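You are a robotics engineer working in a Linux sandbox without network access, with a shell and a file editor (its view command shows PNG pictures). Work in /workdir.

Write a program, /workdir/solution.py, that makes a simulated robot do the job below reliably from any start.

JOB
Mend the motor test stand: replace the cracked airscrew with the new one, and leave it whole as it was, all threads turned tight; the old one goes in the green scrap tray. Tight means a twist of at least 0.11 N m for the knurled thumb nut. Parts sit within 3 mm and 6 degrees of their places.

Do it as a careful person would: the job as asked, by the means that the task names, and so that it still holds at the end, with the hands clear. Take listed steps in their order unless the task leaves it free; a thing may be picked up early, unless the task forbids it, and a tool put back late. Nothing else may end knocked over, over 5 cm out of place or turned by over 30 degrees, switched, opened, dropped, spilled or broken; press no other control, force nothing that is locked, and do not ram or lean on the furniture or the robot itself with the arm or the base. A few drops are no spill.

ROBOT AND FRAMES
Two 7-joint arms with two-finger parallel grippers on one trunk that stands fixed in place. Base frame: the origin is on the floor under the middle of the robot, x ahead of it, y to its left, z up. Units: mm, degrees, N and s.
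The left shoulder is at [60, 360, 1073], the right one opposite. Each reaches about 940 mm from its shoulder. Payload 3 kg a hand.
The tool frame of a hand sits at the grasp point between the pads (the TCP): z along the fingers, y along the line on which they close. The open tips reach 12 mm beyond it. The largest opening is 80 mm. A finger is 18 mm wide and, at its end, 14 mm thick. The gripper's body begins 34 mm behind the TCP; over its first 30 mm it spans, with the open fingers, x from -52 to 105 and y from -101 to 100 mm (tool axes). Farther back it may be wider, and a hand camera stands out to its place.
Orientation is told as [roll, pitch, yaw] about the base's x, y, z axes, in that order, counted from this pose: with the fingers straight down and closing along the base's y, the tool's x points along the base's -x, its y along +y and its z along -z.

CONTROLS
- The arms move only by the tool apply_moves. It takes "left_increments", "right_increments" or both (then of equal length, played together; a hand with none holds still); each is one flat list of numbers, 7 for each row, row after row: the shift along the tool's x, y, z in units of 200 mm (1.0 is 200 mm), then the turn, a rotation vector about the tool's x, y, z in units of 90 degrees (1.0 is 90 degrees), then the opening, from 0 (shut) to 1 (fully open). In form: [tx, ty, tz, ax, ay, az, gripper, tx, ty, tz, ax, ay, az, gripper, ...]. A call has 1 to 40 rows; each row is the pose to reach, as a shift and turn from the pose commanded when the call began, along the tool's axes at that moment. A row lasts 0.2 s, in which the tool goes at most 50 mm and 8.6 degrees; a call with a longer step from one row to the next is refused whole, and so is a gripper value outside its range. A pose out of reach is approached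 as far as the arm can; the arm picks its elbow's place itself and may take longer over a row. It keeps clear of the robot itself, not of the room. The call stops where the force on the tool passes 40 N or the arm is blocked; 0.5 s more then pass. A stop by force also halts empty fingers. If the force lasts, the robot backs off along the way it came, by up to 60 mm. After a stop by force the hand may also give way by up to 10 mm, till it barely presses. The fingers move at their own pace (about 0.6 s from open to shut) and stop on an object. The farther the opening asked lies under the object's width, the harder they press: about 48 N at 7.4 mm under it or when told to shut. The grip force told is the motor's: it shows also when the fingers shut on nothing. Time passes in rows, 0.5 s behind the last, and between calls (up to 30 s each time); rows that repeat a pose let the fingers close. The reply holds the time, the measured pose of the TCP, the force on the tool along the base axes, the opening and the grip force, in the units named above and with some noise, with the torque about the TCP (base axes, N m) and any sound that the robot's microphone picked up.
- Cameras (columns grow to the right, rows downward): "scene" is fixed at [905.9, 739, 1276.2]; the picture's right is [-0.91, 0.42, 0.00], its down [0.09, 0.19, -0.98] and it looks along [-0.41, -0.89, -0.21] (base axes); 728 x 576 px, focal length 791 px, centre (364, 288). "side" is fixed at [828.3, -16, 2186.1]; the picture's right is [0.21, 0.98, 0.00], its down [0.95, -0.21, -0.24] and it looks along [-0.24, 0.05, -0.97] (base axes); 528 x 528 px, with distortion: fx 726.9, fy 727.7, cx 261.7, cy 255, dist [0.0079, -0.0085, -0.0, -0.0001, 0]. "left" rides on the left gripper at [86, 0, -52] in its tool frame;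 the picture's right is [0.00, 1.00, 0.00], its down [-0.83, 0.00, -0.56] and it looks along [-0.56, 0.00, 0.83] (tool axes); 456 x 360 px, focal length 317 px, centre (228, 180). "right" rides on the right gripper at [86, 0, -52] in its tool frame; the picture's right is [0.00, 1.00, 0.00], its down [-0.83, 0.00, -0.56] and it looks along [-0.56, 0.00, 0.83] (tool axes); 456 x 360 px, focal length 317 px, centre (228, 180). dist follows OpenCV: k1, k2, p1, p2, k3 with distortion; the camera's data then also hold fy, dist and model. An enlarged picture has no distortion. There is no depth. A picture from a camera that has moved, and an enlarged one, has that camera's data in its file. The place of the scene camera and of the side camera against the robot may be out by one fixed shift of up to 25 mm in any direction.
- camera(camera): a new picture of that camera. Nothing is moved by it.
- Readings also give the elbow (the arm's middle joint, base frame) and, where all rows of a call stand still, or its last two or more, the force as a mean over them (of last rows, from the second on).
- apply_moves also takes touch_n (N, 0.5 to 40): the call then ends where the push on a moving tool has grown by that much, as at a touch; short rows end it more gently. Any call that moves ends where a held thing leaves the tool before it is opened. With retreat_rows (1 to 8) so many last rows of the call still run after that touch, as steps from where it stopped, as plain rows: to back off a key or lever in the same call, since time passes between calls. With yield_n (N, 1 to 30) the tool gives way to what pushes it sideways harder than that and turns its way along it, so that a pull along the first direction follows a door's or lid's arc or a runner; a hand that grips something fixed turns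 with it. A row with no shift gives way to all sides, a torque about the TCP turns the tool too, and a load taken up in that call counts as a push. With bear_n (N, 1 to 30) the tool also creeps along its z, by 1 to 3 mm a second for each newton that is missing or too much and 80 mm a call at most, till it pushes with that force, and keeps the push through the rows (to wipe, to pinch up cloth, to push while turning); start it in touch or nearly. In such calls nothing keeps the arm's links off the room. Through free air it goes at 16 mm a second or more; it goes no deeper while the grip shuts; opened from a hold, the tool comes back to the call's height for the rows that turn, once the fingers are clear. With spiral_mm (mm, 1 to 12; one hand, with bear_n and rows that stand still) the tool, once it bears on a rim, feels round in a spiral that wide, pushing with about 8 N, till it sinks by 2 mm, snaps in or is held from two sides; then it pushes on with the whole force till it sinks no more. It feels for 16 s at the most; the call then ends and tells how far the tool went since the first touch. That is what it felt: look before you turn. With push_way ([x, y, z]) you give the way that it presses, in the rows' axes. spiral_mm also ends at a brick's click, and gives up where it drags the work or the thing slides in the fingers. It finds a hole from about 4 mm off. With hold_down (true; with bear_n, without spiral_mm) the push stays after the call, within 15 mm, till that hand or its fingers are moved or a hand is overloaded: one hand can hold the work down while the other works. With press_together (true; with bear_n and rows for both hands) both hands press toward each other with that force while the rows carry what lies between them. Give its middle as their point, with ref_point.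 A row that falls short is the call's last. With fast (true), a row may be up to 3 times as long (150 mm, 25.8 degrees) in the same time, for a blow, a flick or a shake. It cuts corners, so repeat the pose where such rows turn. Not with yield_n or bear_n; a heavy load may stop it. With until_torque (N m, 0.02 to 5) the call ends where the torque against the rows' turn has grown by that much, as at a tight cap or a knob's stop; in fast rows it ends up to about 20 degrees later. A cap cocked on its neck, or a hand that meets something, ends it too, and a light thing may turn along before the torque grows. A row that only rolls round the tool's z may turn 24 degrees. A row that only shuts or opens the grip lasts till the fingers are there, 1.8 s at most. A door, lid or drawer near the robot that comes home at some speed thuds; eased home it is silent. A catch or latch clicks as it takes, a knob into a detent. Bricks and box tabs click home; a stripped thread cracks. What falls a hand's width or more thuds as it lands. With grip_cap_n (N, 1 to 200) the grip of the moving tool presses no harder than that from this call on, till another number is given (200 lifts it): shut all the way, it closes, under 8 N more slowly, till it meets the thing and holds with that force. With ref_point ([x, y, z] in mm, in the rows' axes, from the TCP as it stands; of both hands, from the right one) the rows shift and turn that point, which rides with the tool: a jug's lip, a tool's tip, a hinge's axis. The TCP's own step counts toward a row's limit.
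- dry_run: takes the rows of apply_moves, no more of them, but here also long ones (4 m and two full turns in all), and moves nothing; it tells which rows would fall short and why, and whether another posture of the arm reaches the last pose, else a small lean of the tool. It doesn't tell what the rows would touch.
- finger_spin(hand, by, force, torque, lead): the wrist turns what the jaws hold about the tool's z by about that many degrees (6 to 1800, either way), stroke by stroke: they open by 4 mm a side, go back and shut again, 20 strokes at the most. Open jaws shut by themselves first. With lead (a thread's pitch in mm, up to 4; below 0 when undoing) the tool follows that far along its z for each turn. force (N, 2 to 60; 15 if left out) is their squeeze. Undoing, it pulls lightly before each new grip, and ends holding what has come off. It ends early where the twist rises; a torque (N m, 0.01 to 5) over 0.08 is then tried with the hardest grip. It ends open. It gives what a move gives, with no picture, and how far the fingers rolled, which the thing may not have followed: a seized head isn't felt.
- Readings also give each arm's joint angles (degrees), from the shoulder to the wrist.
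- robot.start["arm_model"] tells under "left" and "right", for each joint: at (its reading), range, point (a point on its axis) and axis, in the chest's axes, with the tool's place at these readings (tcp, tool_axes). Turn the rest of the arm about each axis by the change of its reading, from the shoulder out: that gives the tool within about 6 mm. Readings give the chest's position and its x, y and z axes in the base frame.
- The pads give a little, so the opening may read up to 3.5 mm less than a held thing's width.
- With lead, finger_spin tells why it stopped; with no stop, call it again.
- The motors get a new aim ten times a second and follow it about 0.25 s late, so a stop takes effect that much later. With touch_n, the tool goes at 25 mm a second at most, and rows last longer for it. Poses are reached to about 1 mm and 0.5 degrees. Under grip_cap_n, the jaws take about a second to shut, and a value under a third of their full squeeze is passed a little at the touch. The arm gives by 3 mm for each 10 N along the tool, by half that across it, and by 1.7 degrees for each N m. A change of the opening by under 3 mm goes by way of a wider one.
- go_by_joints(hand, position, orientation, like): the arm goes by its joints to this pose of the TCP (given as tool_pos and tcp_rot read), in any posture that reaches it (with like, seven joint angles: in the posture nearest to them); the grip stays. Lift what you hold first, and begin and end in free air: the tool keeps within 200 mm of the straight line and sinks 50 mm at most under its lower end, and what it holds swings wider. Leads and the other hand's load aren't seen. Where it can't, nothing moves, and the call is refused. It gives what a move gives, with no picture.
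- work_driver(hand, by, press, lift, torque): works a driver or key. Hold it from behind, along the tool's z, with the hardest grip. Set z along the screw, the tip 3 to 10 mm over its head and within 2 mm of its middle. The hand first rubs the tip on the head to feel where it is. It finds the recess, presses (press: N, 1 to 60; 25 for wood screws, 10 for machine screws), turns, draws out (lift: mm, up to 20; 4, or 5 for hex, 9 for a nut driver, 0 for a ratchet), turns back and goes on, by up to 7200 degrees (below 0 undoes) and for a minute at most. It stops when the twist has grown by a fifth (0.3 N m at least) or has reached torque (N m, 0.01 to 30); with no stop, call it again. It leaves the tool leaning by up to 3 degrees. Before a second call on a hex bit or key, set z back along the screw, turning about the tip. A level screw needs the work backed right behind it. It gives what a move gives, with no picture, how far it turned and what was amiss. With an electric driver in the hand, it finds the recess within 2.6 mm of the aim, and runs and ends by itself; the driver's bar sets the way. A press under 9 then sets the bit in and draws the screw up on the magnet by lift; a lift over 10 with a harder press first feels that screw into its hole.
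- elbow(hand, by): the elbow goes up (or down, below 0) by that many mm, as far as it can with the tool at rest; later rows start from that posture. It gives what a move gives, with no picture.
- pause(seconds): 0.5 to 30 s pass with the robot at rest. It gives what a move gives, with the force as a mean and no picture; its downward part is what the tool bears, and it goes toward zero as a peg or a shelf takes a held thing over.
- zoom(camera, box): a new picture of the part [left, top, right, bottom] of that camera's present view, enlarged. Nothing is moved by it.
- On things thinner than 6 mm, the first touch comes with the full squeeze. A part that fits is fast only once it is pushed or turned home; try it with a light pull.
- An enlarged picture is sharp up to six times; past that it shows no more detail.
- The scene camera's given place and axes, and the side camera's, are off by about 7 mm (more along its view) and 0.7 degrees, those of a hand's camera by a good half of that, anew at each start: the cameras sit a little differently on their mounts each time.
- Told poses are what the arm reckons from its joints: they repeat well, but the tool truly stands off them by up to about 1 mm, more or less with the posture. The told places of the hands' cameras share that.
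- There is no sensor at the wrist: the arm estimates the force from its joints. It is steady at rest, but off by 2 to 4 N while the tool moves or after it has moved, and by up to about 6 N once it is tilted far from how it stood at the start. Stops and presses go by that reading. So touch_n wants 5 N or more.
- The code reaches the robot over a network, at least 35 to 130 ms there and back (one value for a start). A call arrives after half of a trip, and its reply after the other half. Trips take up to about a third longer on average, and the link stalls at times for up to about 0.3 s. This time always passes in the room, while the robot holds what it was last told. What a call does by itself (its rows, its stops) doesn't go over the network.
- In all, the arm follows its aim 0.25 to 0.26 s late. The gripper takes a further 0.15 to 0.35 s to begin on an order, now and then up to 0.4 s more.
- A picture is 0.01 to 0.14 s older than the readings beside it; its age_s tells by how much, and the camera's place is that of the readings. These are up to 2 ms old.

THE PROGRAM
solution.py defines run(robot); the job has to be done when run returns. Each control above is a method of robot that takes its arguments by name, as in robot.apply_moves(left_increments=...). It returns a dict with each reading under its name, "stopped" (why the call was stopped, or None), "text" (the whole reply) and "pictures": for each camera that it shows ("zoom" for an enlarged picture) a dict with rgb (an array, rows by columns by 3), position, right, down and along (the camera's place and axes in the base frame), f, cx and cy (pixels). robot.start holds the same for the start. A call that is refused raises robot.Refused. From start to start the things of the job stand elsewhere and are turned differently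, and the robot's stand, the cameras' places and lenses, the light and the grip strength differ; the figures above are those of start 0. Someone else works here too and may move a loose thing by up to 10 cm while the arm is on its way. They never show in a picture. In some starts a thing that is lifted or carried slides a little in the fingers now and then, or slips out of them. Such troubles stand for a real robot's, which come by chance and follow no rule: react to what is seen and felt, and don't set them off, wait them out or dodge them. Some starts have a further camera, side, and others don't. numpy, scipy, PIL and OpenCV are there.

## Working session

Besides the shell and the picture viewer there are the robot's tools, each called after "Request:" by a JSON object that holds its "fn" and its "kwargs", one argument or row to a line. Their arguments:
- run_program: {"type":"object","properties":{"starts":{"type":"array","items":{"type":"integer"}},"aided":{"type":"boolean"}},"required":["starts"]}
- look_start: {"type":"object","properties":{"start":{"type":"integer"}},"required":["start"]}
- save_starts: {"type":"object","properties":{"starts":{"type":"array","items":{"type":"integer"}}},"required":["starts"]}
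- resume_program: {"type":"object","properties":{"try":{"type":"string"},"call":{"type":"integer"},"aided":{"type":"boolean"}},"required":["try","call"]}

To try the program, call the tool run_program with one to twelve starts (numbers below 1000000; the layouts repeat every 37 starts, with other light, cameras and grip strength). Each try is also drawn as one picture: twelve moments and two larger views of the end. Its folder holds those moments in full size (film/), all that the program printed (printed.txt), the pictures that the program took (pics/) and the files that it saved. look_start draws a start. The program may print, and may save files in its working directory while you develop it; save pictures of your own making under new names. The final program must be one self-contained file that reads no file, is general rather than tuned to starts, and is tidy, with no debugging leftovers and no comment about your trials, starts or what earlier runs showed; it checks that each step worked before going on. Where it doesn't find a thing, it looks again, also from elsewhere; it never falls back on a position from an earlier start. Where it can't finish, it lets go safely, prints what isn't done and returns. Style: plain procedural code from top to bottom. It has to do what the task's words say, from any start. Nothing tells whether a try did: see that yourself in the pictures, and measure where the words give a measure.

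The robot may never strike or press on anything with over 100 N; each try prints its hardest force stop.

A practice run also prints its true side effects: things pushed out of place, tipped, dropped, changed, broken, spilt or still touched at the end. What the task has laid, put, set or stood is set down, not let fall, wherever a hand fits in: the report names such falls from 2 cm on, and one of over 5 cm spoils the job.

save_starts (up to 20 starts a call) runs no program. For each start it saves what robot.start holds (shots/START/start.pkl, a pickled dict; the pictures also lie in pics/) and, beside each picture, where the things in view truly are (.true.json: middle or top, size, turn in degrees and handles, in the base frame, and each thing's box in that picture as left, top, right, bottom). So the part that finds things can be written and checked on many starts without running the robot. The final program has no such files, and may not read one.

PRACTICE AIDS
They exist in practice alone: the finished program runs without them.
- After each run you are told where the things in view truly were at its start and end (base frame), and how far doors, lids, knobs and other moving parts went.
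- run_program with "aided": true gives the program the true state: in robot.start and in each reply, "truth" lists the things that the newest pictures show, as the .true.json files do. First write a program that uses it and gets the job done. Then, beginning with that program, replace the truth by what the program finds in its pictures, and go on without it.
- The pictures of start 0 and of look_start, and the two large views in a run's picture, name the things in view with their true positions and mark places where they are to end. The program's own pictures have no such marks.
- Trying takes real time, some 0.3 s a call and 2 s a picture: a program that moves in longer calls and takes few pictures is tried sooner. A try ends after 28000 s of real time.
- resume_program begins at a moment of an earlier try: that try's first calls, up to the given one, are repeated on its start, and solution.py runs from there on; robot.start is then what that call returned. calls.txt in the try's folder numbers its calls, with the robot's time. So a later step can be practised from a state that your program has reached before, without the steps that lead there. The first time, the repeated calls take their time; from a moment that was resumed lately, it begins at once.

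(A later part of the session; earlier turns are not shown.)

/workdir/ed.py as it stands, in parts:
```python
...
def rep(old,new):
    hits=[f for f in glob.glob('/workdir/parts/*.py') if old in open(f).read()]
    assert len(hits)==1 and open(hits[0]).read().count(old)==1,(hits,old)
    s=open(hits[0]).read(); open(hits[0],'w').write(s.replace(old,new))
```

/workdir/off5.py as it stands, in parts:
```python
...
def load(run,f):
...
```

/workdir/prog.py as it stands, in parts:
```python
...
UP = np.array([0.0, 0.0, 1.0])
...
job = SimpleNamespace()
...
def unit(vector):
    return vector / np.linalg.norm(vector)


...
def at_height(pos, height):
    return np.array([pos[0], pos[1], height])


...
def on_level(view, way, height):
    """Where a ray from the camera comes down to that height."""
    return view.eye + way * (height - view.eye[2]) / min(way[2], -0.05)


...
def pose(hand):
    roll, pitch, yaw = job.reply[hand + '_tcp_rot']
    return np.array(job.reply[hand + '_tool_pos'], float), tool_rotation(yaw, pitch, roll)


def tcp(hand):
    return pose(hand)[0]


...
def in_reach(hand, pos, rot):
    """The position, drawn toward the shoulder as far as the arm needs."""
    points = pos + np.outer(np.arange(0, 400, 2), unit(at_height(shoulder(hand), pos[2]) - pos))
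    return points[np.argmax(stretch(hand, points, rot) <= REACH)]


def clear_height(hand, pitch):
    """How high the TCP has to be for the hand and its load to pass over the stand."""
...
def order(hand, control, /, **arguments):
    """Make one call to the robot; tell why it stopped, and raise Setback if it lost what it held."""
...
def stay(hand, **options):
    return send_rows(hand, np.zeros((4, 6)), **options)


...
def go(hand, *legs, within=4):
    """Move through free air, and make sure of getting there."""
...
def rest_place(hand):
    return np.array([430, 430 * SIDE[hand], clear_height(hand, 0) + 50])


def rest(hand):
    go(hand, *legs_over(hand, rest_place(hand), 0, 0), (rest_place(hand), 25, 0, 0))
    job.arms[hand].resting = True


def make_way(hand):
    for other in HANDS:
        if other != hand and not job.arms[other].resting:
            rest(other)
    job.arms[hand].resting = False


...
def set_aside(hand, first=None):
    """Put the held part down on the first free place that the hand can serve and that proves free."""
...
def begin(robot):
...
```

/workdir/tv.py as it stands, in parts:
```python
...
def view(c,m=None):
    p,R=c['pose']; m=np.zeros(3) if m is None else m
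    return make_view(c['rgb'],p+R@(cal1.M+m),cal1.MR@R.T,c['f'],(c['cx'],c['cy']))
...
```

```bash
cd /workdir && cat dev.py | head -120; cat mk.py; cat off5.py
```

```text
# ================= development logging (not part of the final program)
import pickle as _pk, traceback as _tb, time as _tm
_log = open('log.txt', 'w', buffering=1)
_n = [0]
np.set_printoptions(suppress=True, precision=1, linewidth=200)
def _say(*a): print(*a, file=_log)
def _desc(a):
    if isinstance(a, SimpleNamespace):
        if hasattr(a, 'name'): return a.name
        if hasattr(a, 'rgb'): return 'view%d' % getattr(a, 'n', -1)
        return '{' + ' '.join('%s=%s' % (k, _desc(v)) for k, v in vars(a).items()) + '}'
    if isinstance(a, np.record): return 'G(y%.0f p%.0f l%d s%d c%.2f)' % tuple(a)
    if isinstance(a, np.ndarray): return str(a) if a.ndim == 1 else 'R(%.1f,%.2f)' % (yaw_of(a), a[2, 2])
    if isinstance(a, (tuple, list)): return '(' + ','.join(_desc(x) for x in a[:3]) + ')'
    if isinstance(a, float): return '%.2f' % a
    return getattr(a, '__name__', str(a))
def _wrap(name, before=False):
    f = globals()[name]
    def g(*a, **k):
        if before: _say('>>', name, *map(_desc, a))
        r = f(*a, **k)
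        parts = [x for x in a if isinstance(x, SimpleNamespace) and hasattr(x, 'name')]
        _say('  <', name, *([] if before else map(_desc, a)), '->', _desc(r), *['@%s %s' % (_desc(p.pos), _desc(p.rot)) for p in parts if p.pos is not None and name != 'fit_part'])
        return r
    g.__name__ = name
    globals()[name] = g
for _f in 'spot confirm confirm_tray is_seated route calibrate_camera look_closely reach_down stand_in_view'.split(): _wrap(_f)
for _f in 'turn_over drag_clear uncover swing_airscrew pick set_down set_aside slide_on fetch search grasp_nut measure_load take_off_spinner take_off_nut scrap_old_airscrew fit_new_airscrew fit_nut fit_spinner'.split(): _wrap(_f, True)
_note_load = note_load
def note_load(hand, p, r):
    _note_load(hand, p, r); a = job.arms[hand]
    _say('  load', a.offset, 'tilt %.1f yaw %.1f' % (tilt_of(r, wrist_yaw(hand)), yaw_of(r)))
_order = order
def order(hand, control, /, **k):
    try: return _order(hand, control, **k)
    finally:
        r = job.reply
        extra = [l[:130] for l in r['text'].split('\n') if not l.startswith(('left', 'right', 't:', 'chest', 'stops so'))]
        held = job.arms[hand].held
        tr = [(t['centre'], t['yaw'], t['tilt']) for t in r.get('truth', []) if held and held.name in t['name']]
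        _say('    ', hand[0], r['t'], r[hand + '_tool_pos'], r[hand + '_tcp_rot'], 'F', r[hand + '_contact_force'], 'j%d,%d,%d' % tuple(r[hand + '_joint angles'][:3]), 'o', r[hand + '_opening'], 'g', r[hand + '_grip_force'],
             {a: b for a, b in k.items() if 'incr' not in a} or '', extra or '', tr or '')
_take = take_view
def take_view(hand):
    v = _take(hand); _n[0] += 1; v.n = _n[0]
    d = dict(vars(v)); d.pop('edges'); d['rgb'] = v.rgb.round().astype(np.uint8); d['pose'] = pose(hand); d['hand'] = hand; d['opening'] = job.reply[hand + '_opening']
    d['bench'] = getattr(job, 'bench', None); d['stand'] = job.stand.pos; d['truth'] = _last.get('truth')
    _pk.dump(d, open('view%03d.pkl' % v.n, 'wb')); _say('   view', v.n, hand)
    return v
_run = run
_last = {}
class _Spy:
    def __init__(self, r): self._r = r
    def __getattr__(self, n): return getattr(self._r, n)
    def camera(self, **k):
        r = self._r.camera(**k); _last['truth'] = r.get('truth'); return r
def run(robot):
    robot = _Spy(robot)
    t = _tm.time()
    try: _run(robot)
    except Exception: print(_tb.format_exc()[-900:])
    _say('END', job.stand.pos, getattr(job, 'blade_yaw', None), {h: job.arms[h].camera for h in HANDS})
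    print('t', job.reply['t'], 'real', round(_tm.time() - t), 'views', _n[0])


import copy as _cp
_nsave = [0]
def _save(tag):
    d = {k: v for k, v in vars(job).items() if k in ('bench', 'blade_yaw', 'main_hand', 'tight')}
    d['free'] = np.packbits(job.free)
    d['things'] = {t.name: {k: getattr(t, k) for k in ('pos', 'rot', 'known', 'laid')} for t in job.things + job.fixtures}
    d['arms'] = {h: {k: getattr(a, k) for k in ('yaw', 'pitch', 'opening', 'resting', 'camera', 'calibrated')} for h, a in job.arms.items()}
    d['t'] = job.reply['t']
    _nsave[0] += 1
    _pk.dump(d, open('st%02d.pkl' % _nsave[0], 'wb')); _say('STATE', _nsave[0], tag, d['t'])
def _saving(name):
    f = globals()[name]
    def g():
        _save(name); return f()
    g.__name__ = name
    globals()[name] = g
for _f in 'take_off_spinner take_off_nut scrap_old_airscrew fit_new_airscrew fit_nut fit_spinner'.split(): _saving(_f)
_spot = spot
def spot(views, part):
    r = _spot(views, part)
    t = next((t for t in _last.get('truth') or [] if part.name in t['name']), None)
    if t and 'centre' in t and part is not job.tray: _say('   truth', np.array(t['centre']), 'rel', np.array(t['centre']) - job.stand.pos, t['yaw'], 'tilt', t.get('tilt'))
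    return r
"""mk.py RUN STATEFILE FIRST_STEP [extra.py ...]: builds a solution.py that goes on from a saved state, and tells the call to resume at."""
import sys,pickle,zlib,base64,re,os,numpy as np
from types import SimpleNamespace
run,f,first=sys.argv[1:4]
os.system('cat parts/*.py > prog.py')
d=pickle.load(open('runs/%s/%s.pkl'%(run,f),'rb'))
if 'old' in d:   # the older format
    o=d; d={k:o[k] for k in ('bench','blade_yaw','main_hand')}
    d['survey']=[(vars(v),m) for v,m in o['survey']]
    d['things']={t.name:dict(pos=t.pos,rot=t.rot,known=t.known) for t in o['things']}
    for n in ('post','foot','motor'): d['things'][n]=dict(pos=o['stand'].pos,known=True)
    d['things']['peg']=dict(pos=o['stand'].pos+[-10,-135,0],known=True)
    d['arms']={h:{k:getattr(a,k) for k in ('yaw','pitch','opening','resting','camera','calibrated')} for h,a in o['arms'].items()}
    d['t']=float(re.search(r'DROP %s .* t ([\d.]+)'%f.split('_')[1],open('runs/%s/log.txt'%run).read())[1])
    d['tight']=first=='fit_spinner'
if 'free' not in d:
    import off5; off5.load(run,f); d['free']=np.packbits(off5.job.free); d.pop('survey')
calls=[l.split() for l in open('runs/%s/calls.txt'%run)]
call=[c[0] for c in calls if abs(float(c[1])-d['t'])<0.06]
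steps='take_off_spinner take_off_nut scrap_old_airscrew fit_new_airscrew fit_nut fit_spinner'.split()
code='''
import zlib as _z, base64 as _b
def survey():
    d = _pk.loads(_z.decompress(_b.b64decode(%r)))
    for k in ('bench', 'blade_yaw', 'main_hand', 'tight'): setattr(job, k, d[k])
    job.free = np.unpackbits(d['free'])[:job.free.size].reshape(job.free.shape) > 0
    for t in job.things + job.fixtures: vars(t).update(d['things'].get(t.name,d['things']['motor']))
    for h in HANDS: vars(job.arms[h]).update(d['arms'][h])
    return True
_persist = persist
_skip = %r
def persist(step):
    if step.__name__ in _skip: return _skip.remove(step.__name__)
    _persist(step)
'''%(base64.b64encode(zlib.compress(pickle.dumps(d))).decode(),steps[:steps.index(first)])
os.system('cat parts/*.py > prog.py')
open('solution.py','w').write(open('prog.py').read()+open('dev.py').read()+code+''.join(open(e).read() for e in sys.argv[4:]))
print('resume',run,'call',call,'t',d['t'])
import pickle,sys,time,numpy as np
from types import SimpleNamespace
import prog as P
from prog import *
np.set_printoptions(suppress=True,precision=1,linewidth=200)
def load(run,f):
    d=pickle.load(open('runs/%s/%s.pkl'%(run,f),'rb'))
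    R=SimpleNamespace(start={'chest position':[0,0,1073.1],'left_tcp_rot':[0,0,0],'right_tcp_rot':[0,0,0],'left_tool_pos':[600,300,1200],'right_tool_pos':[600,-300,1200]})
    begin(R)
    for k in ('bench','blade_yaw','main_hand','tight'): setattr(job,k,d[k])
    for t in job.things+job.fixtures: vars(t).update(d['things'].get(t.name,d['things']['motor']))
    for h in HANDS: vars(job.arms[h]).update(d['arms'][h])
    if 'free' in d: job.free=np.unpackbits(d['free'])[:job.free.size].reshape(job.free.shape)>0
    else:
        cells=plan_grid(job.stand.pos,SPACE,CELL)
        for v,m in d['survey']:
            for level,layer in enumerate(job.free): layer|=sample(m,project(SimpleNamespace(**v),cells+level*CELL*UP))>0
```

```bash
cd /workdir && grep -n "STATE" runs/041_start153/log.txt; cat runs/041_start153/printed.txt; tail -130 runs/041_start153/log.txt | grep -v "^     [lr] " | cut -c1-200 | head -110
```

```text
36:STATE 1 take_off_spinner 38.6
65:STATE 2 take_off_nut 79.6
106:STATE 3 scrap_old_airscrew 320.4
108:STATE 4 take_off_nut 320.4
151:STATE 5 fit_new_airscrew 352.1
212:STATE 6 fit_nut 424.3
244:STATE 7 fit_nut 472.2
276:STATE 8 fit_nut 557.2
312:STATE 9 fit_nut 898.2
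336:STATE 10 fit_nut 945.1
353:STATE 11 fit_nut 979.7
The thumb nut turns on its seat without gripping; it is taken to be upside down.
Stopped: the thumb nut is not to be found. Not done: screw the thumb nut tight; push the spinner on.
t 1184.8 real 1335 views 65
>> fit_nut
>> search new airscrew
  < search -> True @[660.    4.7 971.5] R(-118.2,1.00)
>> search thumb nut
   view 34 left
   view 35 left
  < spot (view34,view35) thumb nut -> False @[572.4 488.8 905.8] R(-0.0,-1.00)
  < spot (view35,view34) thumb nut -> False @[572.4 488.8 905.8] R(-0.0,-1.00)
   view 36 left
  < spot (view35,view36) thumb nut -> False @[572.4 488.8 905.8] R(-0.0,-1.00)
  < spot (view36,view35) thumb nut -> False @[572.4 488.8 905.8] R(-0.0,-1.00)
   view 37 left
  < spot (view36,view37) thumb nut -> False @[572.4 488.8 905.8] R(-0.0,-1.00)
  < spot (view37,view36) thumb nut -> False @[572.4 488.8 905.8] R(-0.0,-1.00)
   view 38 left
   view 39 left
  < spot (view38,view39) thumb nut -> False @[572.4 488.8 905.8] R(-0.0,-1.00)
  < spot (view39,view38) thumb nut -> False @[572.4 488.8 905.8] R(-0.0,-1.00)
   view 40 left
  < spot (view39,view40) thumb nut -> False @[572.4 488.8 905.8] R(-0.0,-1.00)
  < spot (view40,view39) thumb nut -> False @[572.4 488.8 905.8] R(-0.0,-1.00)
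   view 41 left
  < spot (view40,view41) thumb nut -> False @[572.4 488.8 905.8] R(-0.0,-1.00)
  < spot (view41,view40) thumb nut -> False @[572.4 488.8 905.8] R(-0.0,-1.00)
   view 42 left
   view 43 left
  < spot (view42,view43) thumb nut -> False @[572.4 488.8 905.8] R(-0.0,-1.00)
  < spot (view43,view42) thumb nut -> False @[572.4 488.8 905.8] R(-0.0,-1.00)
   view 44 left
  < spot (view43,view44) thumb nut -> False @[572.4 488.8 905.8] R(-0.0,-1.00)
  < spot (view44,view43) thumb nut -> False @[572.4 488.8 905.8] R(-0.0,-1.00)
   view 45 left
  < spot (view44,view45) thumb nut -> False @[572.4 488.8 905.8] R(-0.0,-1.00)
  < spot (view45,view44) thumb nut -> False @[572.4 488.8 905.8] R(-0.0,-1.00)
   view 46 left
   view 47 left
  < spot (view46,view47) thumb nut -> False @[572.4 488.8 905.8] R(-0.0,-1.00)
  < spot (view47,view46) thumb nut -> False @[572.4 488.8 905.8] R(-0.0,-1.00)
   view 48 left
  < spot (view47,view48) thumb nut -> False @[572.4 488.8 905.8] R(-0.0,-1.00)
  < spot (view48,view47) thumb nut -> False @[572.4 488.8 905.8] R(-0.0,-1.00)
   view 49 left
  < spot (view48,view49) thumb nut -> False @[572.4 488.8 905.8] R(-0.0,-1.00)
  < spot (view49,view48) thumb nut -> False @[572.4 488.8 905.8] R(-0.0,-1.00)
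>> search thumb nut
   view 50 left
   view 51 left
  < spot (view50,view51) thumb nut -> False @[572.4 488.8 905.8] R(-0.0,-1.00)
  < spot (view51,view50) thumb nut -> False @[572.4 488.8 905.8] R(-0.0,-1.00)
   view 52 left
  < spot (view51,view52) thumb nut -> False @[572.4 488.8 905.8] R(-0.0,-1.00)
  < spot (view52,view51) thumb nut -> False @[572.4 488.8 905.8] R(-0.0,-1.00)
   view 53 left
  < spot (view52,view53) thumb nut -> False @[572.4 488.8 905.8] R(-0.0,-1.00)
  < spot (view53,view52) thumb nut -> False @[572.4 488.8 905.8] R(-0.0,-1.00)
   view 54 left
   view 55 left
  < spot (view54,view55) thumb nut -> False @[572.4 488.8 905.8] R(-0.0,-1.00)
  < spot (view55,view54) thumb nut -> False @[572.4 488.8 905.8] R(-0.0,-1.00)
   view 56 left
  < spot (view55,view56) thumb nut -> False @[572.4 488.8 905.8] R(-0.0,-1.00)
  < spot (view56,view55) thumb nut -> False @[572.4 488.8 905.8] R(-0.0,-1.00)
   view 57 left
  < spot (view56,view57) thumb nut -> False @[572.4 488.8 905.8] R(-0.0,-1.00)
  < spot (view57,view56) thumb nut -> False @[572.4 488.8 905.8] R(-0.0,-1.00)
   view 58 left
   view 59 left
  < spot (view58,view59) thumb nut -> False @[572.4 488.8 905.8] R(-0.0,-1.00)
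  < spot (view59,view58) thumb nut -> False @[572.4 488.8 905.8] R(-0.0,-1.00)
   view 60 left
  < spot (view59,view60) thumb nut -> False @[572.4 488.8 905.8] R(-0.0,-1.00)
  < spot (view60,view59) thumb nut -> False @[572.4 488.8 905.8] R(-0.0,-1.00)
   view 61 left
  < spot (view60,view61) thumb nut -> False @[572.4 488.8 905.8] R(-0.0,-1.00)
  < spot (view61,view60) thumb nut -> False @[572.4 488.8 905.8] R(-0.0,-1.00)
   view 62 left
   view 63 left
  < spot (view62,view63) thumb nut -> False @[572.4 488.8 905.8] R(-0.0,-1.00)
  < spot (view63,view62) thumb nut -> False @[572.4 488.8 905.8] R(-0.0,-1.00)
   view 64 left
  < spot (view63,view64) thumb nut -> False @[572.4 488.8 905.8] R(-0.0,-1.00)
  < spot (view64,view63) thumb nut -> False @[572.4 488.8 905.8] R(-0.0,-1.00)
   view 65 left
  < spot (view64,view65) thumb nut -> False @[572.4 488.8 905.8] R(-0.0,-1.00)
  < spot (view65,view64) thumb nut -> False @[572.4 488.8 905.8] R(-0.0,-1.00)
  < search -> False @[572.4 488.8 905.8] R(-0.0,-1.00)
  < search -> False @[572.4 488.8 905.8] R(-0.0,-1.00)
END [659.9   4.5 868. ] 114.59999995827674 {'left': array([ 89.4,   0.2, -52.9]), 'right': array([ 89.4,   0.4, -55.1])}
```

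```bash
cd /workdir && sed -n 312,356p runs/041_start153/log.txt | cut -c1-280; sed -n 225,306p parts/b_vision.py
```

```text
STATE 9 fit_nut 898.2
>> fit_nut
>> search new airscrew
     l 901.5 [553.9, 13.4, 1098.3] [0.1, 0.1, -5.2] F [-0.7, 1.7, -0.9] j24,8,11 o 32.4 g 0.1   
     l 903.7 [554.0, 13.4, 1098.2] [0.1, 0.1, -5.2] F [-0.9, 1.5, -0.9] j24,8,11 o 79.5 g 0.1   
   view 30 left
     l 907.6 [668.2, 109.2, 1097.7] [0.1, 0.1, -94.8] F [-1.2, 1.7, 0.1] j10,19,13 o 79.5 g 0.1   
   view 31 left
  < spot (view30,view31) new airscrew -> True @[660.    4.7 971.5] R(-118.2,1.00)
   truth [660.   5. 971.] rel [  0.1   0.5 103. ] 63.0 tilt 0
  < search -> True @[660.    4.7 971.5] R(-118.2,1.00)
>> search thumb nut
  < search -> True @[660.1   4.6 983.9] R(-0.0,-1.00)
>> fetch thumb nut ([659.9   4.5 984.5],R(-0.0,1.00))
  < route thumb nut ([659.9   4.5 984.5],R(-0.0,1.00)) -> ({hand=left cost=5.96 pick=G(y-80 p-70 l110 s0 c3.56) put=G(y-210 p20 l110 s0 c2.08)},([579.9 104.5 878. ],R(-30.0,0.00))) @[660.1   4.6 983.9] R(-0.0,-1.00)
>> pick left thumb nut G(y-80 p-70 l110 s0 c3.56)
     l 940.9 [653.1, 42.6, 1111.6] [-0.3, -70.0, -80.0] F [-2.3, 1.9, 1.2] j-7,12,26 o 36.9 g 0.1   
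     l 945.1 [653.7, 41.0, 1031.4] [-0.3, -70.0, -79.5] F [-0.8, 1.1, 1.0] j-6,20,26 o 36.9 g 0.0 {'touch_n': 10}  
   view 32 left
  < confirm view32 thumb nut -> True @[572.4 488.8 905.8] R(-0.0,-1.00)
  < look_closely left thumb nut G(y-80 p-70 l110 s0 c3.56) -> False @[572.4 488.8 905.8] R(-0.0,-1.00)
  < pick -> False @[572.4 488.8 905.8] R(-0.0,-1.00)
  < fetch -> None @[572.4 488.8 905.8] R(-0.0,-1.00)
  < fit_nut -> False
STATE 10 fit_nut 945.1
>> fit_nut
>> search new airscrew
  < search -> True @[660.    4.7 971.5] R(-118.2,1.00)
>> search thumb nut
  < search -> True @[572.4 488.8 905.8] R(-0.0,-1.00)
>> fetch thumb nut ([659.9   4.5 984.5],R(-0.0,1.00))
  < route thumb nut ([659.9   4.5 984.5],R(-0.0,1.00)) -> ({hand=left cost=10.04 pick=G(y-80 p60 l-120 s0 c6.82) put=G(y-90 p-30 l-120 s0 c3.19)},([659.9 184.5 878. ],R(-90.0,0.00))) @[572.4 488.8 905.8] R(-0.0,-1.00)
>> pick left thumb nut G(y-80 p60 l-120 s0 c6.82)
     l 972.7 [578.8, 455.0, 1111.1] [-0.1, 60.0, -80.1] F [1.8, 1.0, 1.0] j-5,4,14 o 36.9 g 0.0   
     l 979.7 [578.5, 454.4, 960.0] [-0.1, 60.0, -80.2] F [1.6, 0.6, 0.6] j-5,17,12 o 36.9 g 0.0 {'touch_n': 10}  
   view 33 left
  < confirm view33 thumb nut -> False @[572.4 488.8 905.8] R(-0.0,-1.00)
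  < look_closely left thumb nut G(y-80 p60 l-120 s0 c6.82) -> False @[572.4 488.8 905.8] R(-0.0,-1.00)
  < pick -> False @[572.4 488.8 905.8] R(-0.0,-1.00)
  < fetch -> None @[572.4 488.8 905.8] R(-0.0,-1.00)
  < fit_nut -> False
STATE 11 fit_nut 979.7
>> fit_nut
>> search new airscrew
  < search -> True @[660.    4.7 971.5] R(-118.2,1.00)
    for tilt in part.tilts:
        if abs(nearest(tilt_of(rot, yaw) - tilt, 0, 360)) < 4:
            rot = turned(yaw, tilt)
    if part is job.nut and rot[:, 2] @ part.rot[:, 2] < -0.5:   # its two ends look alike
        rot = rot @ turned(0, 180)
    on_bench = not part.length and is_bare(pos)
    for level, slack in [(job.bench + rest_height(part, rot), 16 if on_bench else 3), (job.bench + part.seat, 3)]:
        if abs(pos[2] - level) < slack:
            pos = on_level(view, unit(pos - view.eye), level)
    part.pos, part.rot, part.known = pos, rot, True


def may_rest(part, pos, rot):
    """Could a part rest in this pose: not sunk into bare bench, not afloat, and not where its twin is?"""
    height = pos[2] - job.bench - rest_height(part, rot)
    highest = 130 if apart(pos, job.stand.pos) < 45 else 35 if part.length else 16
    twins = [other for other in job.things if other is not part and other.outline is part.outline and other.known]
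    lowest = -5 if part.length or is_bare(pos) else -25
    return lowest < height < highest and all(np.linalg.norm(pos - twin.pos) > 12 for twin in twins)


def spot(views, part):
    """Look for a part all over the last picture, check the likeliest poses in all of them, and note the best."""
    view, across = views[-1], 10 if part is job.tray else 6
    fits = [fit_part([view], part, pos, rot, across, 14) for pos, rot in part.guesses(view, part)]
    fits.sort(key=lambda result: -result[2] * colour_match(view, part, *result[:2]))
    best = part.least_score
    for pos, rot, _ in fits[:8]:
        if len(views) > 1:
            pos, rot, _ = fit_part(views, part, pos, rot, 3, 20, tip=14)
        score = np.mean([likeness(each, part, pos, rot) for each in views])
        score -= 0.08 * sum(np.linalg.norm(pos - decoy) < 12 for decoy in part.decoys)
        if score > best and may_rest(part, pos, rot):
            best = score
            note_pose(view, part, pos, rot)
    return part.known


def confirm(view, part):
    """Measure a part closely where it is thought to be, standing or lying; False if it is not there."""
    best, part.known, guesses = 0.28, False, [(part.pos, part.rot)]
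    if not part.length and not on_shaft(part.pos):
        guesses += [(pos, rot) for pos, rot in round_guesses(view, part) if np.linalg.norm(pos - part.pos) < 40]
    for pos, rot in guesses:
        pos, rot, score = fit_part([view], part, pos, rot, 6, 8)
        score *= min(1, 0.2 + colour_match(view, part, pos, rot))
        if score > best and may_rest(part, pos, rot):
            best = score + 0.02
            note_pose(view, part, pos, rot)
    return part.known


def confirm_tray(view):
    """Measure the tray closely, with an airscrew in front of it; False if it is not where it was."""
    tray = job.tray
    freedoms = [shift(8 * tray.rot[:, 0]), shift(9 * tray.rot[:, 1]), twist(4 * UP)]
    pos, rot, score = fit([view], tray_outline, tray.pos, tray.rot, freedoms)
    sides = pos + np.array([(x, y, 15) for x in range(-90, 91, 10) for y in (-34, 34)]) @ rot.T
    green = sample(np.where(is_green(view.rgb), 1, -1).astype(np.float32), project(view, sides))
    tray.known = score > tray.least_score and green.sum() > 0
    if tray.known:
        tray.pos, tray.rot = pos, rot
    return tray.known


def note_free_space(view):
    """Mark as free all that lies in front of bare bench: the plain, evenly coloured area that surrounds the stand."""
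    logs = np.log(cv2.GaussianBlur(view.rgb, (0, 0), 1) + 20)
    detail = np.abs(logs - cv2.GaussianBlur(logs, (0, 0), 3)).max(2)
    labels = ndimage.label(cv2.erode((detail < 0.022).astype(np.uint8), np.ones((5, 5))))[0]
    around = project(view, job.stand.pos + np.concatenate([ring(radius, 0) for radius in (80, 100, 120, 140)]))
    votes = np.bincount(ndimage.map_coordinates(labels, around.T[::-1], order=0), minlength=2)
    if votes[1:].max() > 15:
        area = labels == 1 + votes[1:].argmax()
        hue = logs - logs.mean(2, keepdims=True)
        area &= np.abs(hue - np.median(hue[area], 0)).max(2) < 0.09
        area = cv2.dilate(area.astype(np.uint8), np.ones((7, 7)))
        cells = plan_grid(job.stand.pos, SPACE, CELL)
        for level, layer in enumerate(job.free):
            layer |= sample(area, project(view, cells + level * CELL * UP)) > 0
```

```bash
cd /workdir && grep -n "def on_level" -A6 parts/b_vision.py; sed -n 215,226p parts/b_vision.py; python3 - <<'E'
import json,glob,pickle
for k in range(37):
    try:
        t=json.load(open(glob.glob(f'shots/{k}/pics/*scene*.true.json')[0]))
    except Exception as e: continue
    items=t if isinstance(t,list) else t.get('things',t)
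    for i in items:
        if 'spinner' in i['name']: print(k,i.get('centre') or i.get('middle'),end='; ')
d=pickle.load(open('shots/0/start.pkl','rb'))
print([j['range'] for j in d['arm_model']['left']['joints']] if 'joints' in d['arm_model']['left'] else d['arm_model']['left'])
E
grep -h "^     l" runs/036_start*/log.txt runs/03[789]_start*/log.txt runs/04*_start*/log.txt | grep -o " j-\?[0-9]*," | tr -d ' j,' | sort -n | awk '{a[int(($1+200)/20)*20-200]++} END{for(k in a) print k,a[k]}' | sort -n | tr '\n' ';'
```

```text
37:def on_level(view, way, height):
38-    """Where a ray from the camera comes down to that height."""
39-    return view.eye + way * (height - view.eye[2]) / min(way[2], -0.05)
40-
41-
42-def sample(image, pixels):
43-    """The image at these pixels, zero outside it."""
        middle, (first, second), yaw = cv2.minAreaRect(contour)
        if 195 < cell * max(first, second) < 260 and 60 < cell * min(first, second) < 110:
            pos = grid[0, 0] + [cell * middle[0], cell * middle[1], -tray.above]
            guesses.append((pos, turned(yaw if first > second else yaw + 90)))
    return guesses


def note_pose(view, part, pos, rot):
    """Keep a fitted pose, set true where it all but lies flat, on the bench or on its seat."""
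    yaw = yaw_of(rot)
    for tilt in part.tilts:
        if abs(nearest(tilt_of(rot, yaw) - tilt, 0, 360)) < 4:
0 [610.0, 155.0, 998.0]; 1 [710.0, 55.0, 998.0]; 2 [710.0, 55.0, 998.0]; 3 [610.0, 105.0, 998.0]; 4 [610.0, 55.0, 998.0]; 5 [660.0, 5.0, 998.0]; 6 [710.0, 205.0, 998.0]; 7 [710.0, 105.0, 998.0]; 8 [760.0, 155.0, 998.0]; 9 [710.0, 155.0, 998.0]; 10 [760.0, 155.0, 998.0]; 11 [760.0, 105.0, 998.0]; 12 [610.0, 205.0, 998.0]; 13 [610.0, 205.0, 998.0]; 14 [710.0, 105.0, 998.0]; 15 [760.0, 55.0, 998.0]; 16 [660.0, 155.0, 998.0]; 17 [710.0, 55.0, 998.0]; 18 [760.0, 105.0, 998.0]; 19 [760.0, 55.0, 998.0]; 20 [660.0, 5.0, 998.0]; 21 [710.0, 55.0, 998.0]; 22 [760.0, 105.0, 998.0]; 23 [660.0, 105.0, 998.0]; 24 [710.0, 55.0, 998.0]; 25 [760.0, 105.0, 998.0]; 26 [660.0, 155.0, 998.0]; 27 [660.0, 155.0, 998.0]; 28 [710.0, 55.0, 998.0]; 29 [760.0, 55.0, 998.0]; 30 [660.0, 55.0, 998.0]; 31 [710.0, 205.0, 998.0]; 32 [710.0, 5.0, 998.0]; 33 [660.0, 105.0, 998.0]; 34 [710.0, 5.0, 998.0]; 35 [660.0, 105.0, 998.0]; 36 [760.0, 55.0, 998.0]; {'at': [3.31, 4.94, 4.31, 82.04, -0.33, 93.01, 7.57], 'range': [[-164.0, 164.0], [-99.0, 99.0], [-164.0, 164.0], [6.0, 174.0], [-164.0, 164.0], [-33.0, 179.0], [-209.0, 119.0]], 'point': [[60.0, 360.0, 0.0], [60.0, 360.0, 0.0], [87.1, 358.4, 314.8], [168.6, 347.5, 307.8], [544.4, 298.0, 410.5], [544.4, 298.0, 410.5], [631.7, 286.3, 303.5]], 'axis': [[0.0, 0.0, -1.0], [0.0577, 0.9983, 0.0], [-0.0859, 0.005, -0.9963], [0.1324, 0.9912, -0.0065], [-0.9898, 0.1319, -0.053], [0.1321, 0.9912, -0.0007], [-0.0004, 0.0008, 1.0]], 'slides': [False, False, False, False, False, False, False], 'tcp': [631.7, 286.2, 203.5], 'tool_axes': [[-1.0, 0.0004, -0.0004], [0.0004, 1.0, -0.0008], [0.0004, -0.0008, -1.0]]}
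-60 7;-40 53;-20 629;0 1070;20 491;40 56;60 38;80 27;100 26;120 58;140 68;160 10;grep: runs/036_start*/log.txt: No such file or directory
```

```bash
cd /workdir && for f in runs/0[34]*_start*/log.txt; do n=$(grep -c " j1[0-9][0-9],\| j[89][0-9]," $f); [ "$n" -gt 0 ] && echo $f $n; done
cat parts/*.py > prog.py
cat > elb.py <<'E'

def run(robot):
    begin(robot); job.bench = 868
    def show(t):
        r = job.reply; print(t, r['t'], r['left_tool_pos'], r['left_tcp_rot'], r['left_joint angles'], 'elbow', r['left_elbow'], r['stopped'])
    h = 'left'
    rest('right')
    go(h, (np.array([604, 102, 1100.]), 25, 25, 0)); show('a')
    go(h, (np.array([604, 102, 1052.]), 25, 25, -55)); show('b')
    go(h, (np.array([590, 102, 987.]), 2.5)); show('c')
    go(h, (np.array([574, 90, 1036.]), 10)); show('d')
    go(h, (np.array([609, 105, 1082.]), 25, -65, 0)); show('e')
    job.reply = robot.elbow(hand=h, by=400); show('elbow'); print(job.reply['text'][:400])
    job.reply = robot.elbow(hand=h, by=400); show('elbow')
    try:
        go(h, (np.array([609, 105, 1082.]), 25, 80, 0)); show('f')
        go(h, (np.array([430, 430, 1092.]), 25, 0, 0)); show('g')
    except Blocked as e: print(e); show('blocked')
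    go(h, (np.array([604, 102, 1052.]), 25, 25, -55)); show('b')
    go(h, (np.array([590, 102, 987.]), 2.5)); show('c')
    go(h, (np.array([574, 90, 1036.]), 10)); show('d')
    go(h, (np.array([609, 105, 1082.]), 25, -65, 0)); show('e')
    job.reply = robot.go_by_joints(hand=h, position=[609, 105, 1130.], orientation=[0, 0, -65], like=list(robot.start['left_joint angles'])); show('joints')
E
cat prog.py elb.py > solution.py
```

```text
runs/032_start111/log.txt 6
runs/033_start123/log.txt 4
runs/034_start123/log.txt 62
runs/038_start137/log.txt 6
runs/039_start145/log.txt 11
runs/039_start150/log.txt 36
runs/039_start151/log.txt 29
runs/039_start152/log.txt 10
runs/041_start151/log.txt 83
runs/041_start153/log.txt 7
runs/041_start154/log.txt 7
```

Request:
{"fn": "run_program", "kwargs": {
  "starts": [8],
  "aided": true
}}

```text
start 8: the program ran to its end; ended at 51 s after 15 calls; force stops 0; side effects: none; picture: runs/042_start8/film.png
truly, at the start (base frame, mm): new airscrew middle [750.0, 20.0, 890.0], turned 0.0 degrees; spinner middle [760.0, 155.0, 998.0], turned -90.0 degrees; cracked airscrew middle [760.0, 155.0, 971.0], turned -65.0 degrees; green scrap tray top [846.0, -54.0, 872.0], turned -89.0 degrees; stick cell middle [685.0, 360.0, 906.0], turned -90.0 degrees; stick cell middle [685.0, 392.0, 906.0], turned 0.0 degrees; stick cell middle [685.0, 424.0, 906.0], turned -90.0 degrees; stick cell middle [685.0, 456.0, 906.0], turned 90.0 degrees
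truly, at the end (base frame, mm): new airscrew middle [750.0, 20.0, 890.0], turned 0.0 degrees; spinner middle [760.0, 155.0, 998.0], turned -90.0 degrees; cracked airscrew middle [760.0, 155.0, 971.0], turned -65.0 degrees; green scrap tray top [846.0, -54.0, 872.0], turned -89.0 degrees; stick cell middle [685.0, 360.0, 906.0], turned -90.0 degrees; stick cell middle [685.0, 392.0, 906.0], turned 0.0 degrees; scrap tray middle [846.0, -54.0, 880.0], turned -89.0 degrees; stick cell middle [685.0, 424.0, 906.0], turned -90.0 degrees; brass wool ball middle [920.0, 160.0, 888.0], turned -90.0 degrees; stick cell middle [685.0, 456.0, 906.0], turned 90.0 degrees; stick cell middle [685.0, 488.0, 906.0], turned 0.0 degrees
a 5.4 [603.6, 102.2, 1099.1] [0.1, 0.1, 25.1] [9.4, 8.6, 17.0, 103.8, -2.7, 68.1, 52.3] elbow [180.2, 315.9, 1374.0] None
b 7.8 [604.4, 101.8, 1052.7] [0.1, -55.0, 25.0] [17.1, 3.8, 16.7, 126.1, -77.3, 46.9, 114.3] elbow [147.9, 307.9, 1382.9] None
c 14.1 [590.6, 101.9, 987.3] [0.2, -54.9, 24.9] [101.4, 23.6, -72.2, 130.3, -65.2, 26.6, 118.0] elbow [107.1, 198.1, 1352.0] None
d 16.1 [572.9, 90.6, 1035.4] [-0.7, -55.1, 25.2] [115.3, 11.6, -81.7, 131.0, -68.8, 37.5, 115.4] elbow [101.8, 257.0, 1379.9] None
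e 19.9 [609.4, 104.6, 1082.4] [0.2, 0.4, -64.9] [137.0, -45.0, -91.8, 101.4, -46.0, 81.1, -11.0] elbow [281.1, 453.0, 1295.0] None
elbow 21.7 [609.3, 104.5, 1082.4] [0.2, 0.4, -64.8] [160.0, -14.2, -130.9, 104.2, -12.0, 67.1, -31.9] elbow [203.0, 346.1, 1366.0] None
t: 21.7
left_tool_pos: [609.3, 104.5, 1082.4]
left_tcp_rot: [0.2, 0.4, -64.8]
left_contact_force: [-1.2, 0.9, 0.1]
left_torque: [-0.13, -0.06, 0.15]
left_opening: 80.2
left_grip_force: 0.0
left_joint angles: [160.0, -14.2, -130.9, 104.2, -12.0, 67.1, -31.9]
left_elbow: [203.0, 346.1, 1366.0]
left hand out of reach, approached as far as the arm can: row 1
right_tool_pos: [429.8, -430.0, 1091.9]
rig
elbow 22.6 [609.5, 104.9, 1082.3] [0.2, 0.4, -64.8] [159.9, -14.2, -130.8, 104.2, -12.1, 67.1, -31.8] elbow [203.0, 346.1, 1366.0] None
f 27.4 [608.8, 105.3, 1082.3] [-0.1, 0.2, 79.9] [152.0, -16.4, -121.9, 104.6, -15.0, 67.1, 114.9] elbow [209.0, 359.9, 1364.1] None
g 31.2 [429.6, 428.9, 1091.5] [0.0, 0.1, 0.1] [128.3, 39.3, -144.0, 145.3, 23.3, 69.9, -30.8] elbow [6.0, 213.1, 1360.0] None
b 35.0 [604.3, 102.7, 1052.4] [-0.4, -55.1, 25.3] [115.7, 69.4, -88.5, 129.7, 47.7, 23.9, 32.8] elbow [6.1, 56.9, 1181.9] None
c 41.2 [589.5, 101.8, 986.8] [0.4, -55.0, 24.5] [115.7, 70.8, -80.7, 132.4, 51.0, 18.5, 35.4] elbow [2.0, 52.1, 1163.8] None
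d 43.2 [574.1, 89.9, 1036.2] [-0.2, -55.0, 25.4] [121.0, 71.2, -88.1, 133.0, 47.1, 24.9, 36.6] elbow [-23.9, 60.0, 1172.0] None
e 47.0 [608.4, 105.4, 1081.6] [0.0, 0.2, -65.1] [85.2, 21.7, -68.0, 104.0, 21.4, 69.1, -54.4] elbow [149.0, 222.1, 1355.1] None
joints 50.9 [609.2, 105.2, 1130.3] [-0.3, 0.1, -64.8] [-10.9, 10.4, 38.7, 99.0, -6.6, 73.2, -35.4] elbow [188.0, 331.9, 1372.1] None
```

```bash
cd /workdir && cat ed.py && python3 - <<'E'
from ed import rep
rep('''        if abs(pos[2] - level) < slack:
            pos = on_level(view, unit(pos - view.eye), level)
''','''        if abs(pos[2] - level) < slack:
            sight = unit(pos - view.eye)
            pos = on_level(view, sight, level) if sight[2] < -0.3 else at_height(pos, level)
''')
rep('''def travel(hand, pos, yaw, pitch=0, within=4):''','''def unwind(hand):
    """If the shoulder has swung far round to serve a pitched hand, go back to the first posture, high in the air."""
    arm = job.arms[hand]
    if abs(job.reply[hand + '_joint angles'][0]) > 70:
        make_way(hand)
        go(hand, (in_reach(hand, at_height(tcp(hand), clear_height(hand, arm.pitch) + 80), pose(hand)[1]), 25))
        try:
            order(hand, 'go_by_joints', hand=hand, position=(rest_place(hand) + 50 * UP).tolist(),
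                  orientation=[0, 0, 0], like=list(job.robot.start[hand + '_joint angles']))
            arm.yaw = arm.pitch = 0
        except job.robot.Refused as refusal:
            print(f'The {hand} arm stays as it is: {refusal}')


def travel(hand, pos, yaw, pitch=0, within=4):''')
rep('''                    set_aside(hand)
            if step():''','''                    set_aside(hand)
                unwind(hand)
            if step():''')
E
grep -n -B6 -A6 "passed\|40 N\|limit" runs/041_start147/log.txt | cut -c1-330 | head -50; cat flipx.py
```

```text
import glob
def rep(old,new):
    hits=[f for f in glob.glob('/workdir/parts/*.py') if old in open(f).read()]
    assert len(hits)==1 and open(hits[0]).read().count(old)==1,(hits,old)
    s=open(hits[0]).read(); open(hits[0],'w').write(s.replace(old,new))
352-     l 725.2 [811.3, 164.5, 929.1] [-0.1, -0.2, -155.2] F [-0.4, -0.6, -1.8] j3,54,20 o 26.7 g 38.4   [([811.0, 164.0, 934.0], -91.0, 0)]
353-  < pick -> True @[811.1 164.4 880.2] R(-0.0,1.00)
354-  < fetch -> {hand=left cost=0.18 pick=G(y-155 p0 l0 s0 c0.09) put=G(y-155 p0 l0 s0 c0.09)} @[811.1 164.4 880.2] R(-0.0,1.00)
355->> slide_on left G(y-155 p0 l0 s0 c0.09) 14
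356-     l 728.2 [760.1, 55.0, 1014.0] [0.2, 0.2, -154.7] F [-1.1, -1.1, -0.1] j10,47,22 o 26.7 g 38.2   [([760.0, 55.0, 1019.0], -90.0, 0)]
357-     l 731.1 [760.5, 55.3, 992.3] [0.0, 0.3, -155.2] F [0.6, -0.7, 2.1] j10,47,22 o 26.7 g 38.2 {'touch_n': 6} ['heard: snap', "stopped in row 12 (left hand): the force on the tool changed by as much as was asked; the commanded pose now lies on the row's lin"] [([760.0, 55.0, 998.0], -91.0, 0)]
358:     l 745.4 [760.7, 55.3, 992.1] [-0.2, -0.3, -157.0] F [-4.1, 0.9, 2.4] j10,48,22 o 26.7 g 38.2 {'bear_n': 14, 'spiral_mm': 3.5, 'push_way': [-0.00523596383141958, 0.0, 0.9999862922474271]} ['the left tool went since the first touch: [0.1, 0.0, -0.2]', 'stopped in row 4 (left hand): the force on the tool passed its limit a
359-     l 749.7 [760.7, 55.3, 992.1] [-0.1, -0.1, -157.6] F [-1.3, 0.6, 1.9] j10,48,22 o 26.6 g 37.8 {'bear_n': 14, 'spiral_mm': 3.5, 'push_way': [0.00523596383141958, 0.0034906035662378133, 0.9999801999887296]} ['the left tool went since the first touch: [0.0, 0.0, 0.0]', 'stopped in row 4 (left hand): it sank and bears again,
360-  < slide_on -> True
361-     l 751.3 [760.7, 55.3, 992.2] [0.0, -0.1, -157.6] F [-2.5, -0.8, 1.2] j10,48,22 o 44.5 g 0.0   
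362-     l 753.4 [760.8, 55.6, 1058.4] [0.0, -0.1, -154.9] F [-0.9, 0.1, -1.0] j12,47,22 o 44.5 g 0.1   
363-   view 36 left
364-  < is_seated left spinner -> True @[759.8  55.4 991.3] R(114.7,1.00)

_flip = [True]
_fn = fit_nut
def fit_nut():
    if _flip[0]:
        nut = job.nut; find(nut)
        plan = fetch(nut, (stand_point(nut.seat), np.eye(3)))
        if not plan or not slide_on(plan.hand, plan.put, 8): return False
        let_go(plan.hand, 16)
        nut.pos, nut.rot, nut.known = at_height(job.stand.pos, nut.pos[2]), turned(0, 180), True
        _flip[0] = False; _say('FLIP')
    return _fn()
```

```bash
cd /workdir && grep -h "heard: snap" runs/03[2-9]_start*/log.txt runs/04*_start*/log.txt | awk '{ if ($0 ~ /touch_n.: 6/) a++; else if ($0 ~ /spiral/) b++; else c++ } END {print a,b,c}'; grep -h "passed its limit" runs/03[2-9]_start*/log.txt runs/04*_start*/log.txt | cut -c1-250 | head -20; sed -n 358p runs/041_start147/log.txt | cut -c150-700
```

```text
10 4 
     r 521.0 [709.4, 5.7, 982.5] [1.2, 0.0, 114.5] F [1.5, 0.3, -2.0] j21,42,11 o 18.7 g 34.1  ['stopped in row 8 (right hand): the force on the tool passed its limit at 40 N (the readings are from after the stop); the commande'] [([710.0, 5.0, 972.0
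     r 523.6 [709.3, 5.9, 983.3] [1.7, 0.2, 114.5] F [6.4, 1.6, -3.6] j21,43,12 o 18.7 g 34.0  ['stopped in row 4 (right hand): the force on the tool passed its limit at 45 N (the readings are from after the stop); the commande'] [([710.0, 5.0, 973.0
     r 526.6 [709.8, 6.0, 983.1] [1.1, 0.3, 83.3] F [4.9, 4.1, -3.8] j24,42,7 o 18.7 g 33.8  ['stopped in row 6 (right hand): the force on the tool passed its limit at 46 N (the readings are from after the stop); the commande'] [([710.0, 5.0, 973.0],
     r 531.6 [708.4, 4.7, 988.7] [-0.6, 1.0, 17.3] F [3.6, -1.5, -4.5] j30,41,-2 o 18.7 g 34.4  ['stopped in row 17 (right hand): the force on the tool passed its limit at 43 N (the readings are from after the stop); the command'] [([710.0, 5.0, 972.
     r 536.9 [709.9, 5.1, 993.0] [0.1, 0.1, 151.6] F [5.3, 1.2, -4.8] j16,42,19 o 18.7 g 33.8  ['stopped in row 20 (right hand): the force on the tool passed its limit at 40 N (the readings are from after the stop); the command'] [([710.0, 5.0, 971.0
     r 541.5 [709.3, 4.0, 997.2] [-0.5, 0.1, 59.1] F [6.2, 1.8, -6.3] j25,40,5 o 18.5 g 32.9  ['stopped in row 16 (right hand): the force on the tool passed its limit at 44 N (the readings are from after the stop); the command'] [([710.0, 5.0, 971.0]
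     r 544.1 [709.5, 5.0, 1000.0] [-1.2, 1.0, 41.3] F [3.2, -2.0, -0.7] j27,41,2 o 18.5 g 33.1  ['stopped in row 6 (right hand): the force on the tool passed its limit at 52 N (the readings are from after the stop); the commande'] [([710.0, 5.0, 971.
     r 549.0 [709.4, 4.8, 1000.6] [-1.0, 0.8, 22.6] F [0.3, -4.9, -1.5] j29,41,0 o 18.5 g 33.2  ['stopped in row 16 (right hand): the force on the tool passed its limit at 44 N (the readings are from after the stop); the command'] [([710.0, 5.0, 971.
     r 555.1 [701.1, 7.2, 1005.1] [1.3, 0.2, 168.2] F [-4.6, -4.1, -0.3] j13,41,24 o 18.2 g 32.1  ['stopped in row 23 (right hand): the force on the tool passed its limit at 44 N (the readings are from after the stop); the command'] [([710.0, 5.0, 97
     r 594.8 [710.4, 2.6, 983.0] [-1.1, -0.4, -79.7] F [2.9, 1.4, -3.7] j39,42,-15 o 18.7 g 38.9  ['stopped in row 8 (right hand): the force on the tool passed its limit at 43 N (the readings are from after the stop); the commande'] [([710.0, 5.0, 97
     r 597.2 [710.4, 2.6, 983.1] [-1.2, -0.5, -79.8] F [2.9, 2.6, -2.1] j39,42,-15 o 18.7 g 38.9  ['stopped in row 3 (right hand): the force on the tool passed its limit at 49 N (the readings are from after the stop); the commande'] [([710.0, 4.0, 97
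     r 600.6 [712.1, 3.9, 983.5] [-0.8, -0.3, -26.9] F [5.1, 2.1, -4.1] j33,42,-6 o 18.7 g 38.9  ['stopped in row 9 (right hand): the force on the tool passed its limit at 41 N (the readings are from after the stop); the commande'] [([710.0, 5.0, 972
     r 604.8 [711.5, 7.0, 983.6] [-0.2, 0.1, 54.4] F [7.3, 1.6, -3.9] j24,41,7 o 18.7 g 38.9  ['stopped in row 13 (right hand): the force on the tool passed its limit at 42 N (the readings are from after the stop); the command'] [([710.0, 5.0, 973.0]
     r 780.4 [807.1, -119.3, 880.4] [0.0, -0.2, 58.8] F [0.2, -1.3, 1.3] j25,59,-14 o 25.2 g 0.7 {'grip_cap_n': 40} ['stopped in row 1 (right hand): the force on the tool passed its limit at 40 N (the readings are from after the stop); the commande']
     l 1046.0 [721.1, 374.3, 880.2] [-0.1, 0.0, 175.1] F [-1.1, 0.9, 1.1] j122,-72,-102 o 18.7 g 35.7 {'grip_cap_n': 40} ['stopped in row 1 (left hand): the force on the tool passed its limit at 40 N (the readings are from after the stop); the comman
     l 745.4 [760.7, 55.3, 992.1] [-0.2, -0.3, -157.0] F [-4.1, 0.9, 2.4] j10,48,22 o 26.7 g 38.2 {'bear_n': 14, 'spiral_mm': 3.5, 'push_way': [-0.00523596383141958, 0.0, 0.9999862922474271]} ['the left tool went since the first touch: [0.1, 0.0, -0.
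523596383141958, 0.0, 0.9999862922474271]} ['the left tool went since the first touch: [0.1, 0.0, -0.2]', 'stopped in row 4 (left hand): the force on the tool passed its limit at 41 N (the readings are from after the stop); the commanded'] [([760.0, 55.0, 998.0], -91.0, 0)]
```

```bash
cd /workdir && python3 - <<'E'
from ed import rep
rep('''        for _ in range(2):
            stop = stay(hand, bear_n=force, spiral_mm=3.5, push_way=(-UP @ pose(hand)[1]).tolist())
            if 'sank' in stop and tcp(hand)[2] < point[2] + arm.held.play:
                return True
''','''        for _ in range(2):
            feeling = {} if 'snap' in job.reply['text'] else {'spiral_mm': 3.5}
            stop = stay(hand, bear_n=force, push_way=(-UP @ pose(hand)[1]).tolist(), **feeling)
            if ('sank' in stop or not feeling) and tcp(hand)[2] < point[2] + arm.held.play:
                return True
''')
E
grep -h "snap" runs/03[2-9]_start*/log.txt runs/04*_start*/log.txt | grep -o "\[['\"][^]]*snap[^]]*\]" | cut -c1-160 | sort | uniq -c | sort -rn | head; grep -h "spiral_mm" runs/04*_start*/log.txt | grep -o "stopped in row[^']*" | sed 's/row [0-9]*//' | sort | uniq -c
cat parts/*.py > prog.py; cat prog.py dev.py flipx.py > solution.py; python3 -c "import solution"; rm -f log.txt
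```

```text
      5 ['heard: snap', "stopped in row 11 (left hand): the force on the tool changed by as much as was asked; the commanded pose now lies on the row's lin"]
      2 ['heard: snap', "stopped in row 12 (left hand): the force on the tool changed by as much as was asked; the commanded pose now lies on the row's lin"]
      1 ['heard: snap', "stopped in row 4 (left hand): the force on the tool changed by as much as was asked; the commanded pose now lies on the row's line"]
      1 ['heard: snap', "stopped in row 32 (left hand): the force on the tool changed by as much as was asked; the commanded pose now lies on the row's lin"]
      1 ['heard: snap', "stopped in row 28 (left hand): the force on the tool changed by as much as was asked; the commanded pose now lies on the row's lin"]
     18 stopped in  (left hand): it sank and bears again, or is held from two sides; the commanded pose is now the measured one
      1 stopped in  (left hand): the force on the tool passed its limit at 41 N (the readings are from after the stop); the commanded
```

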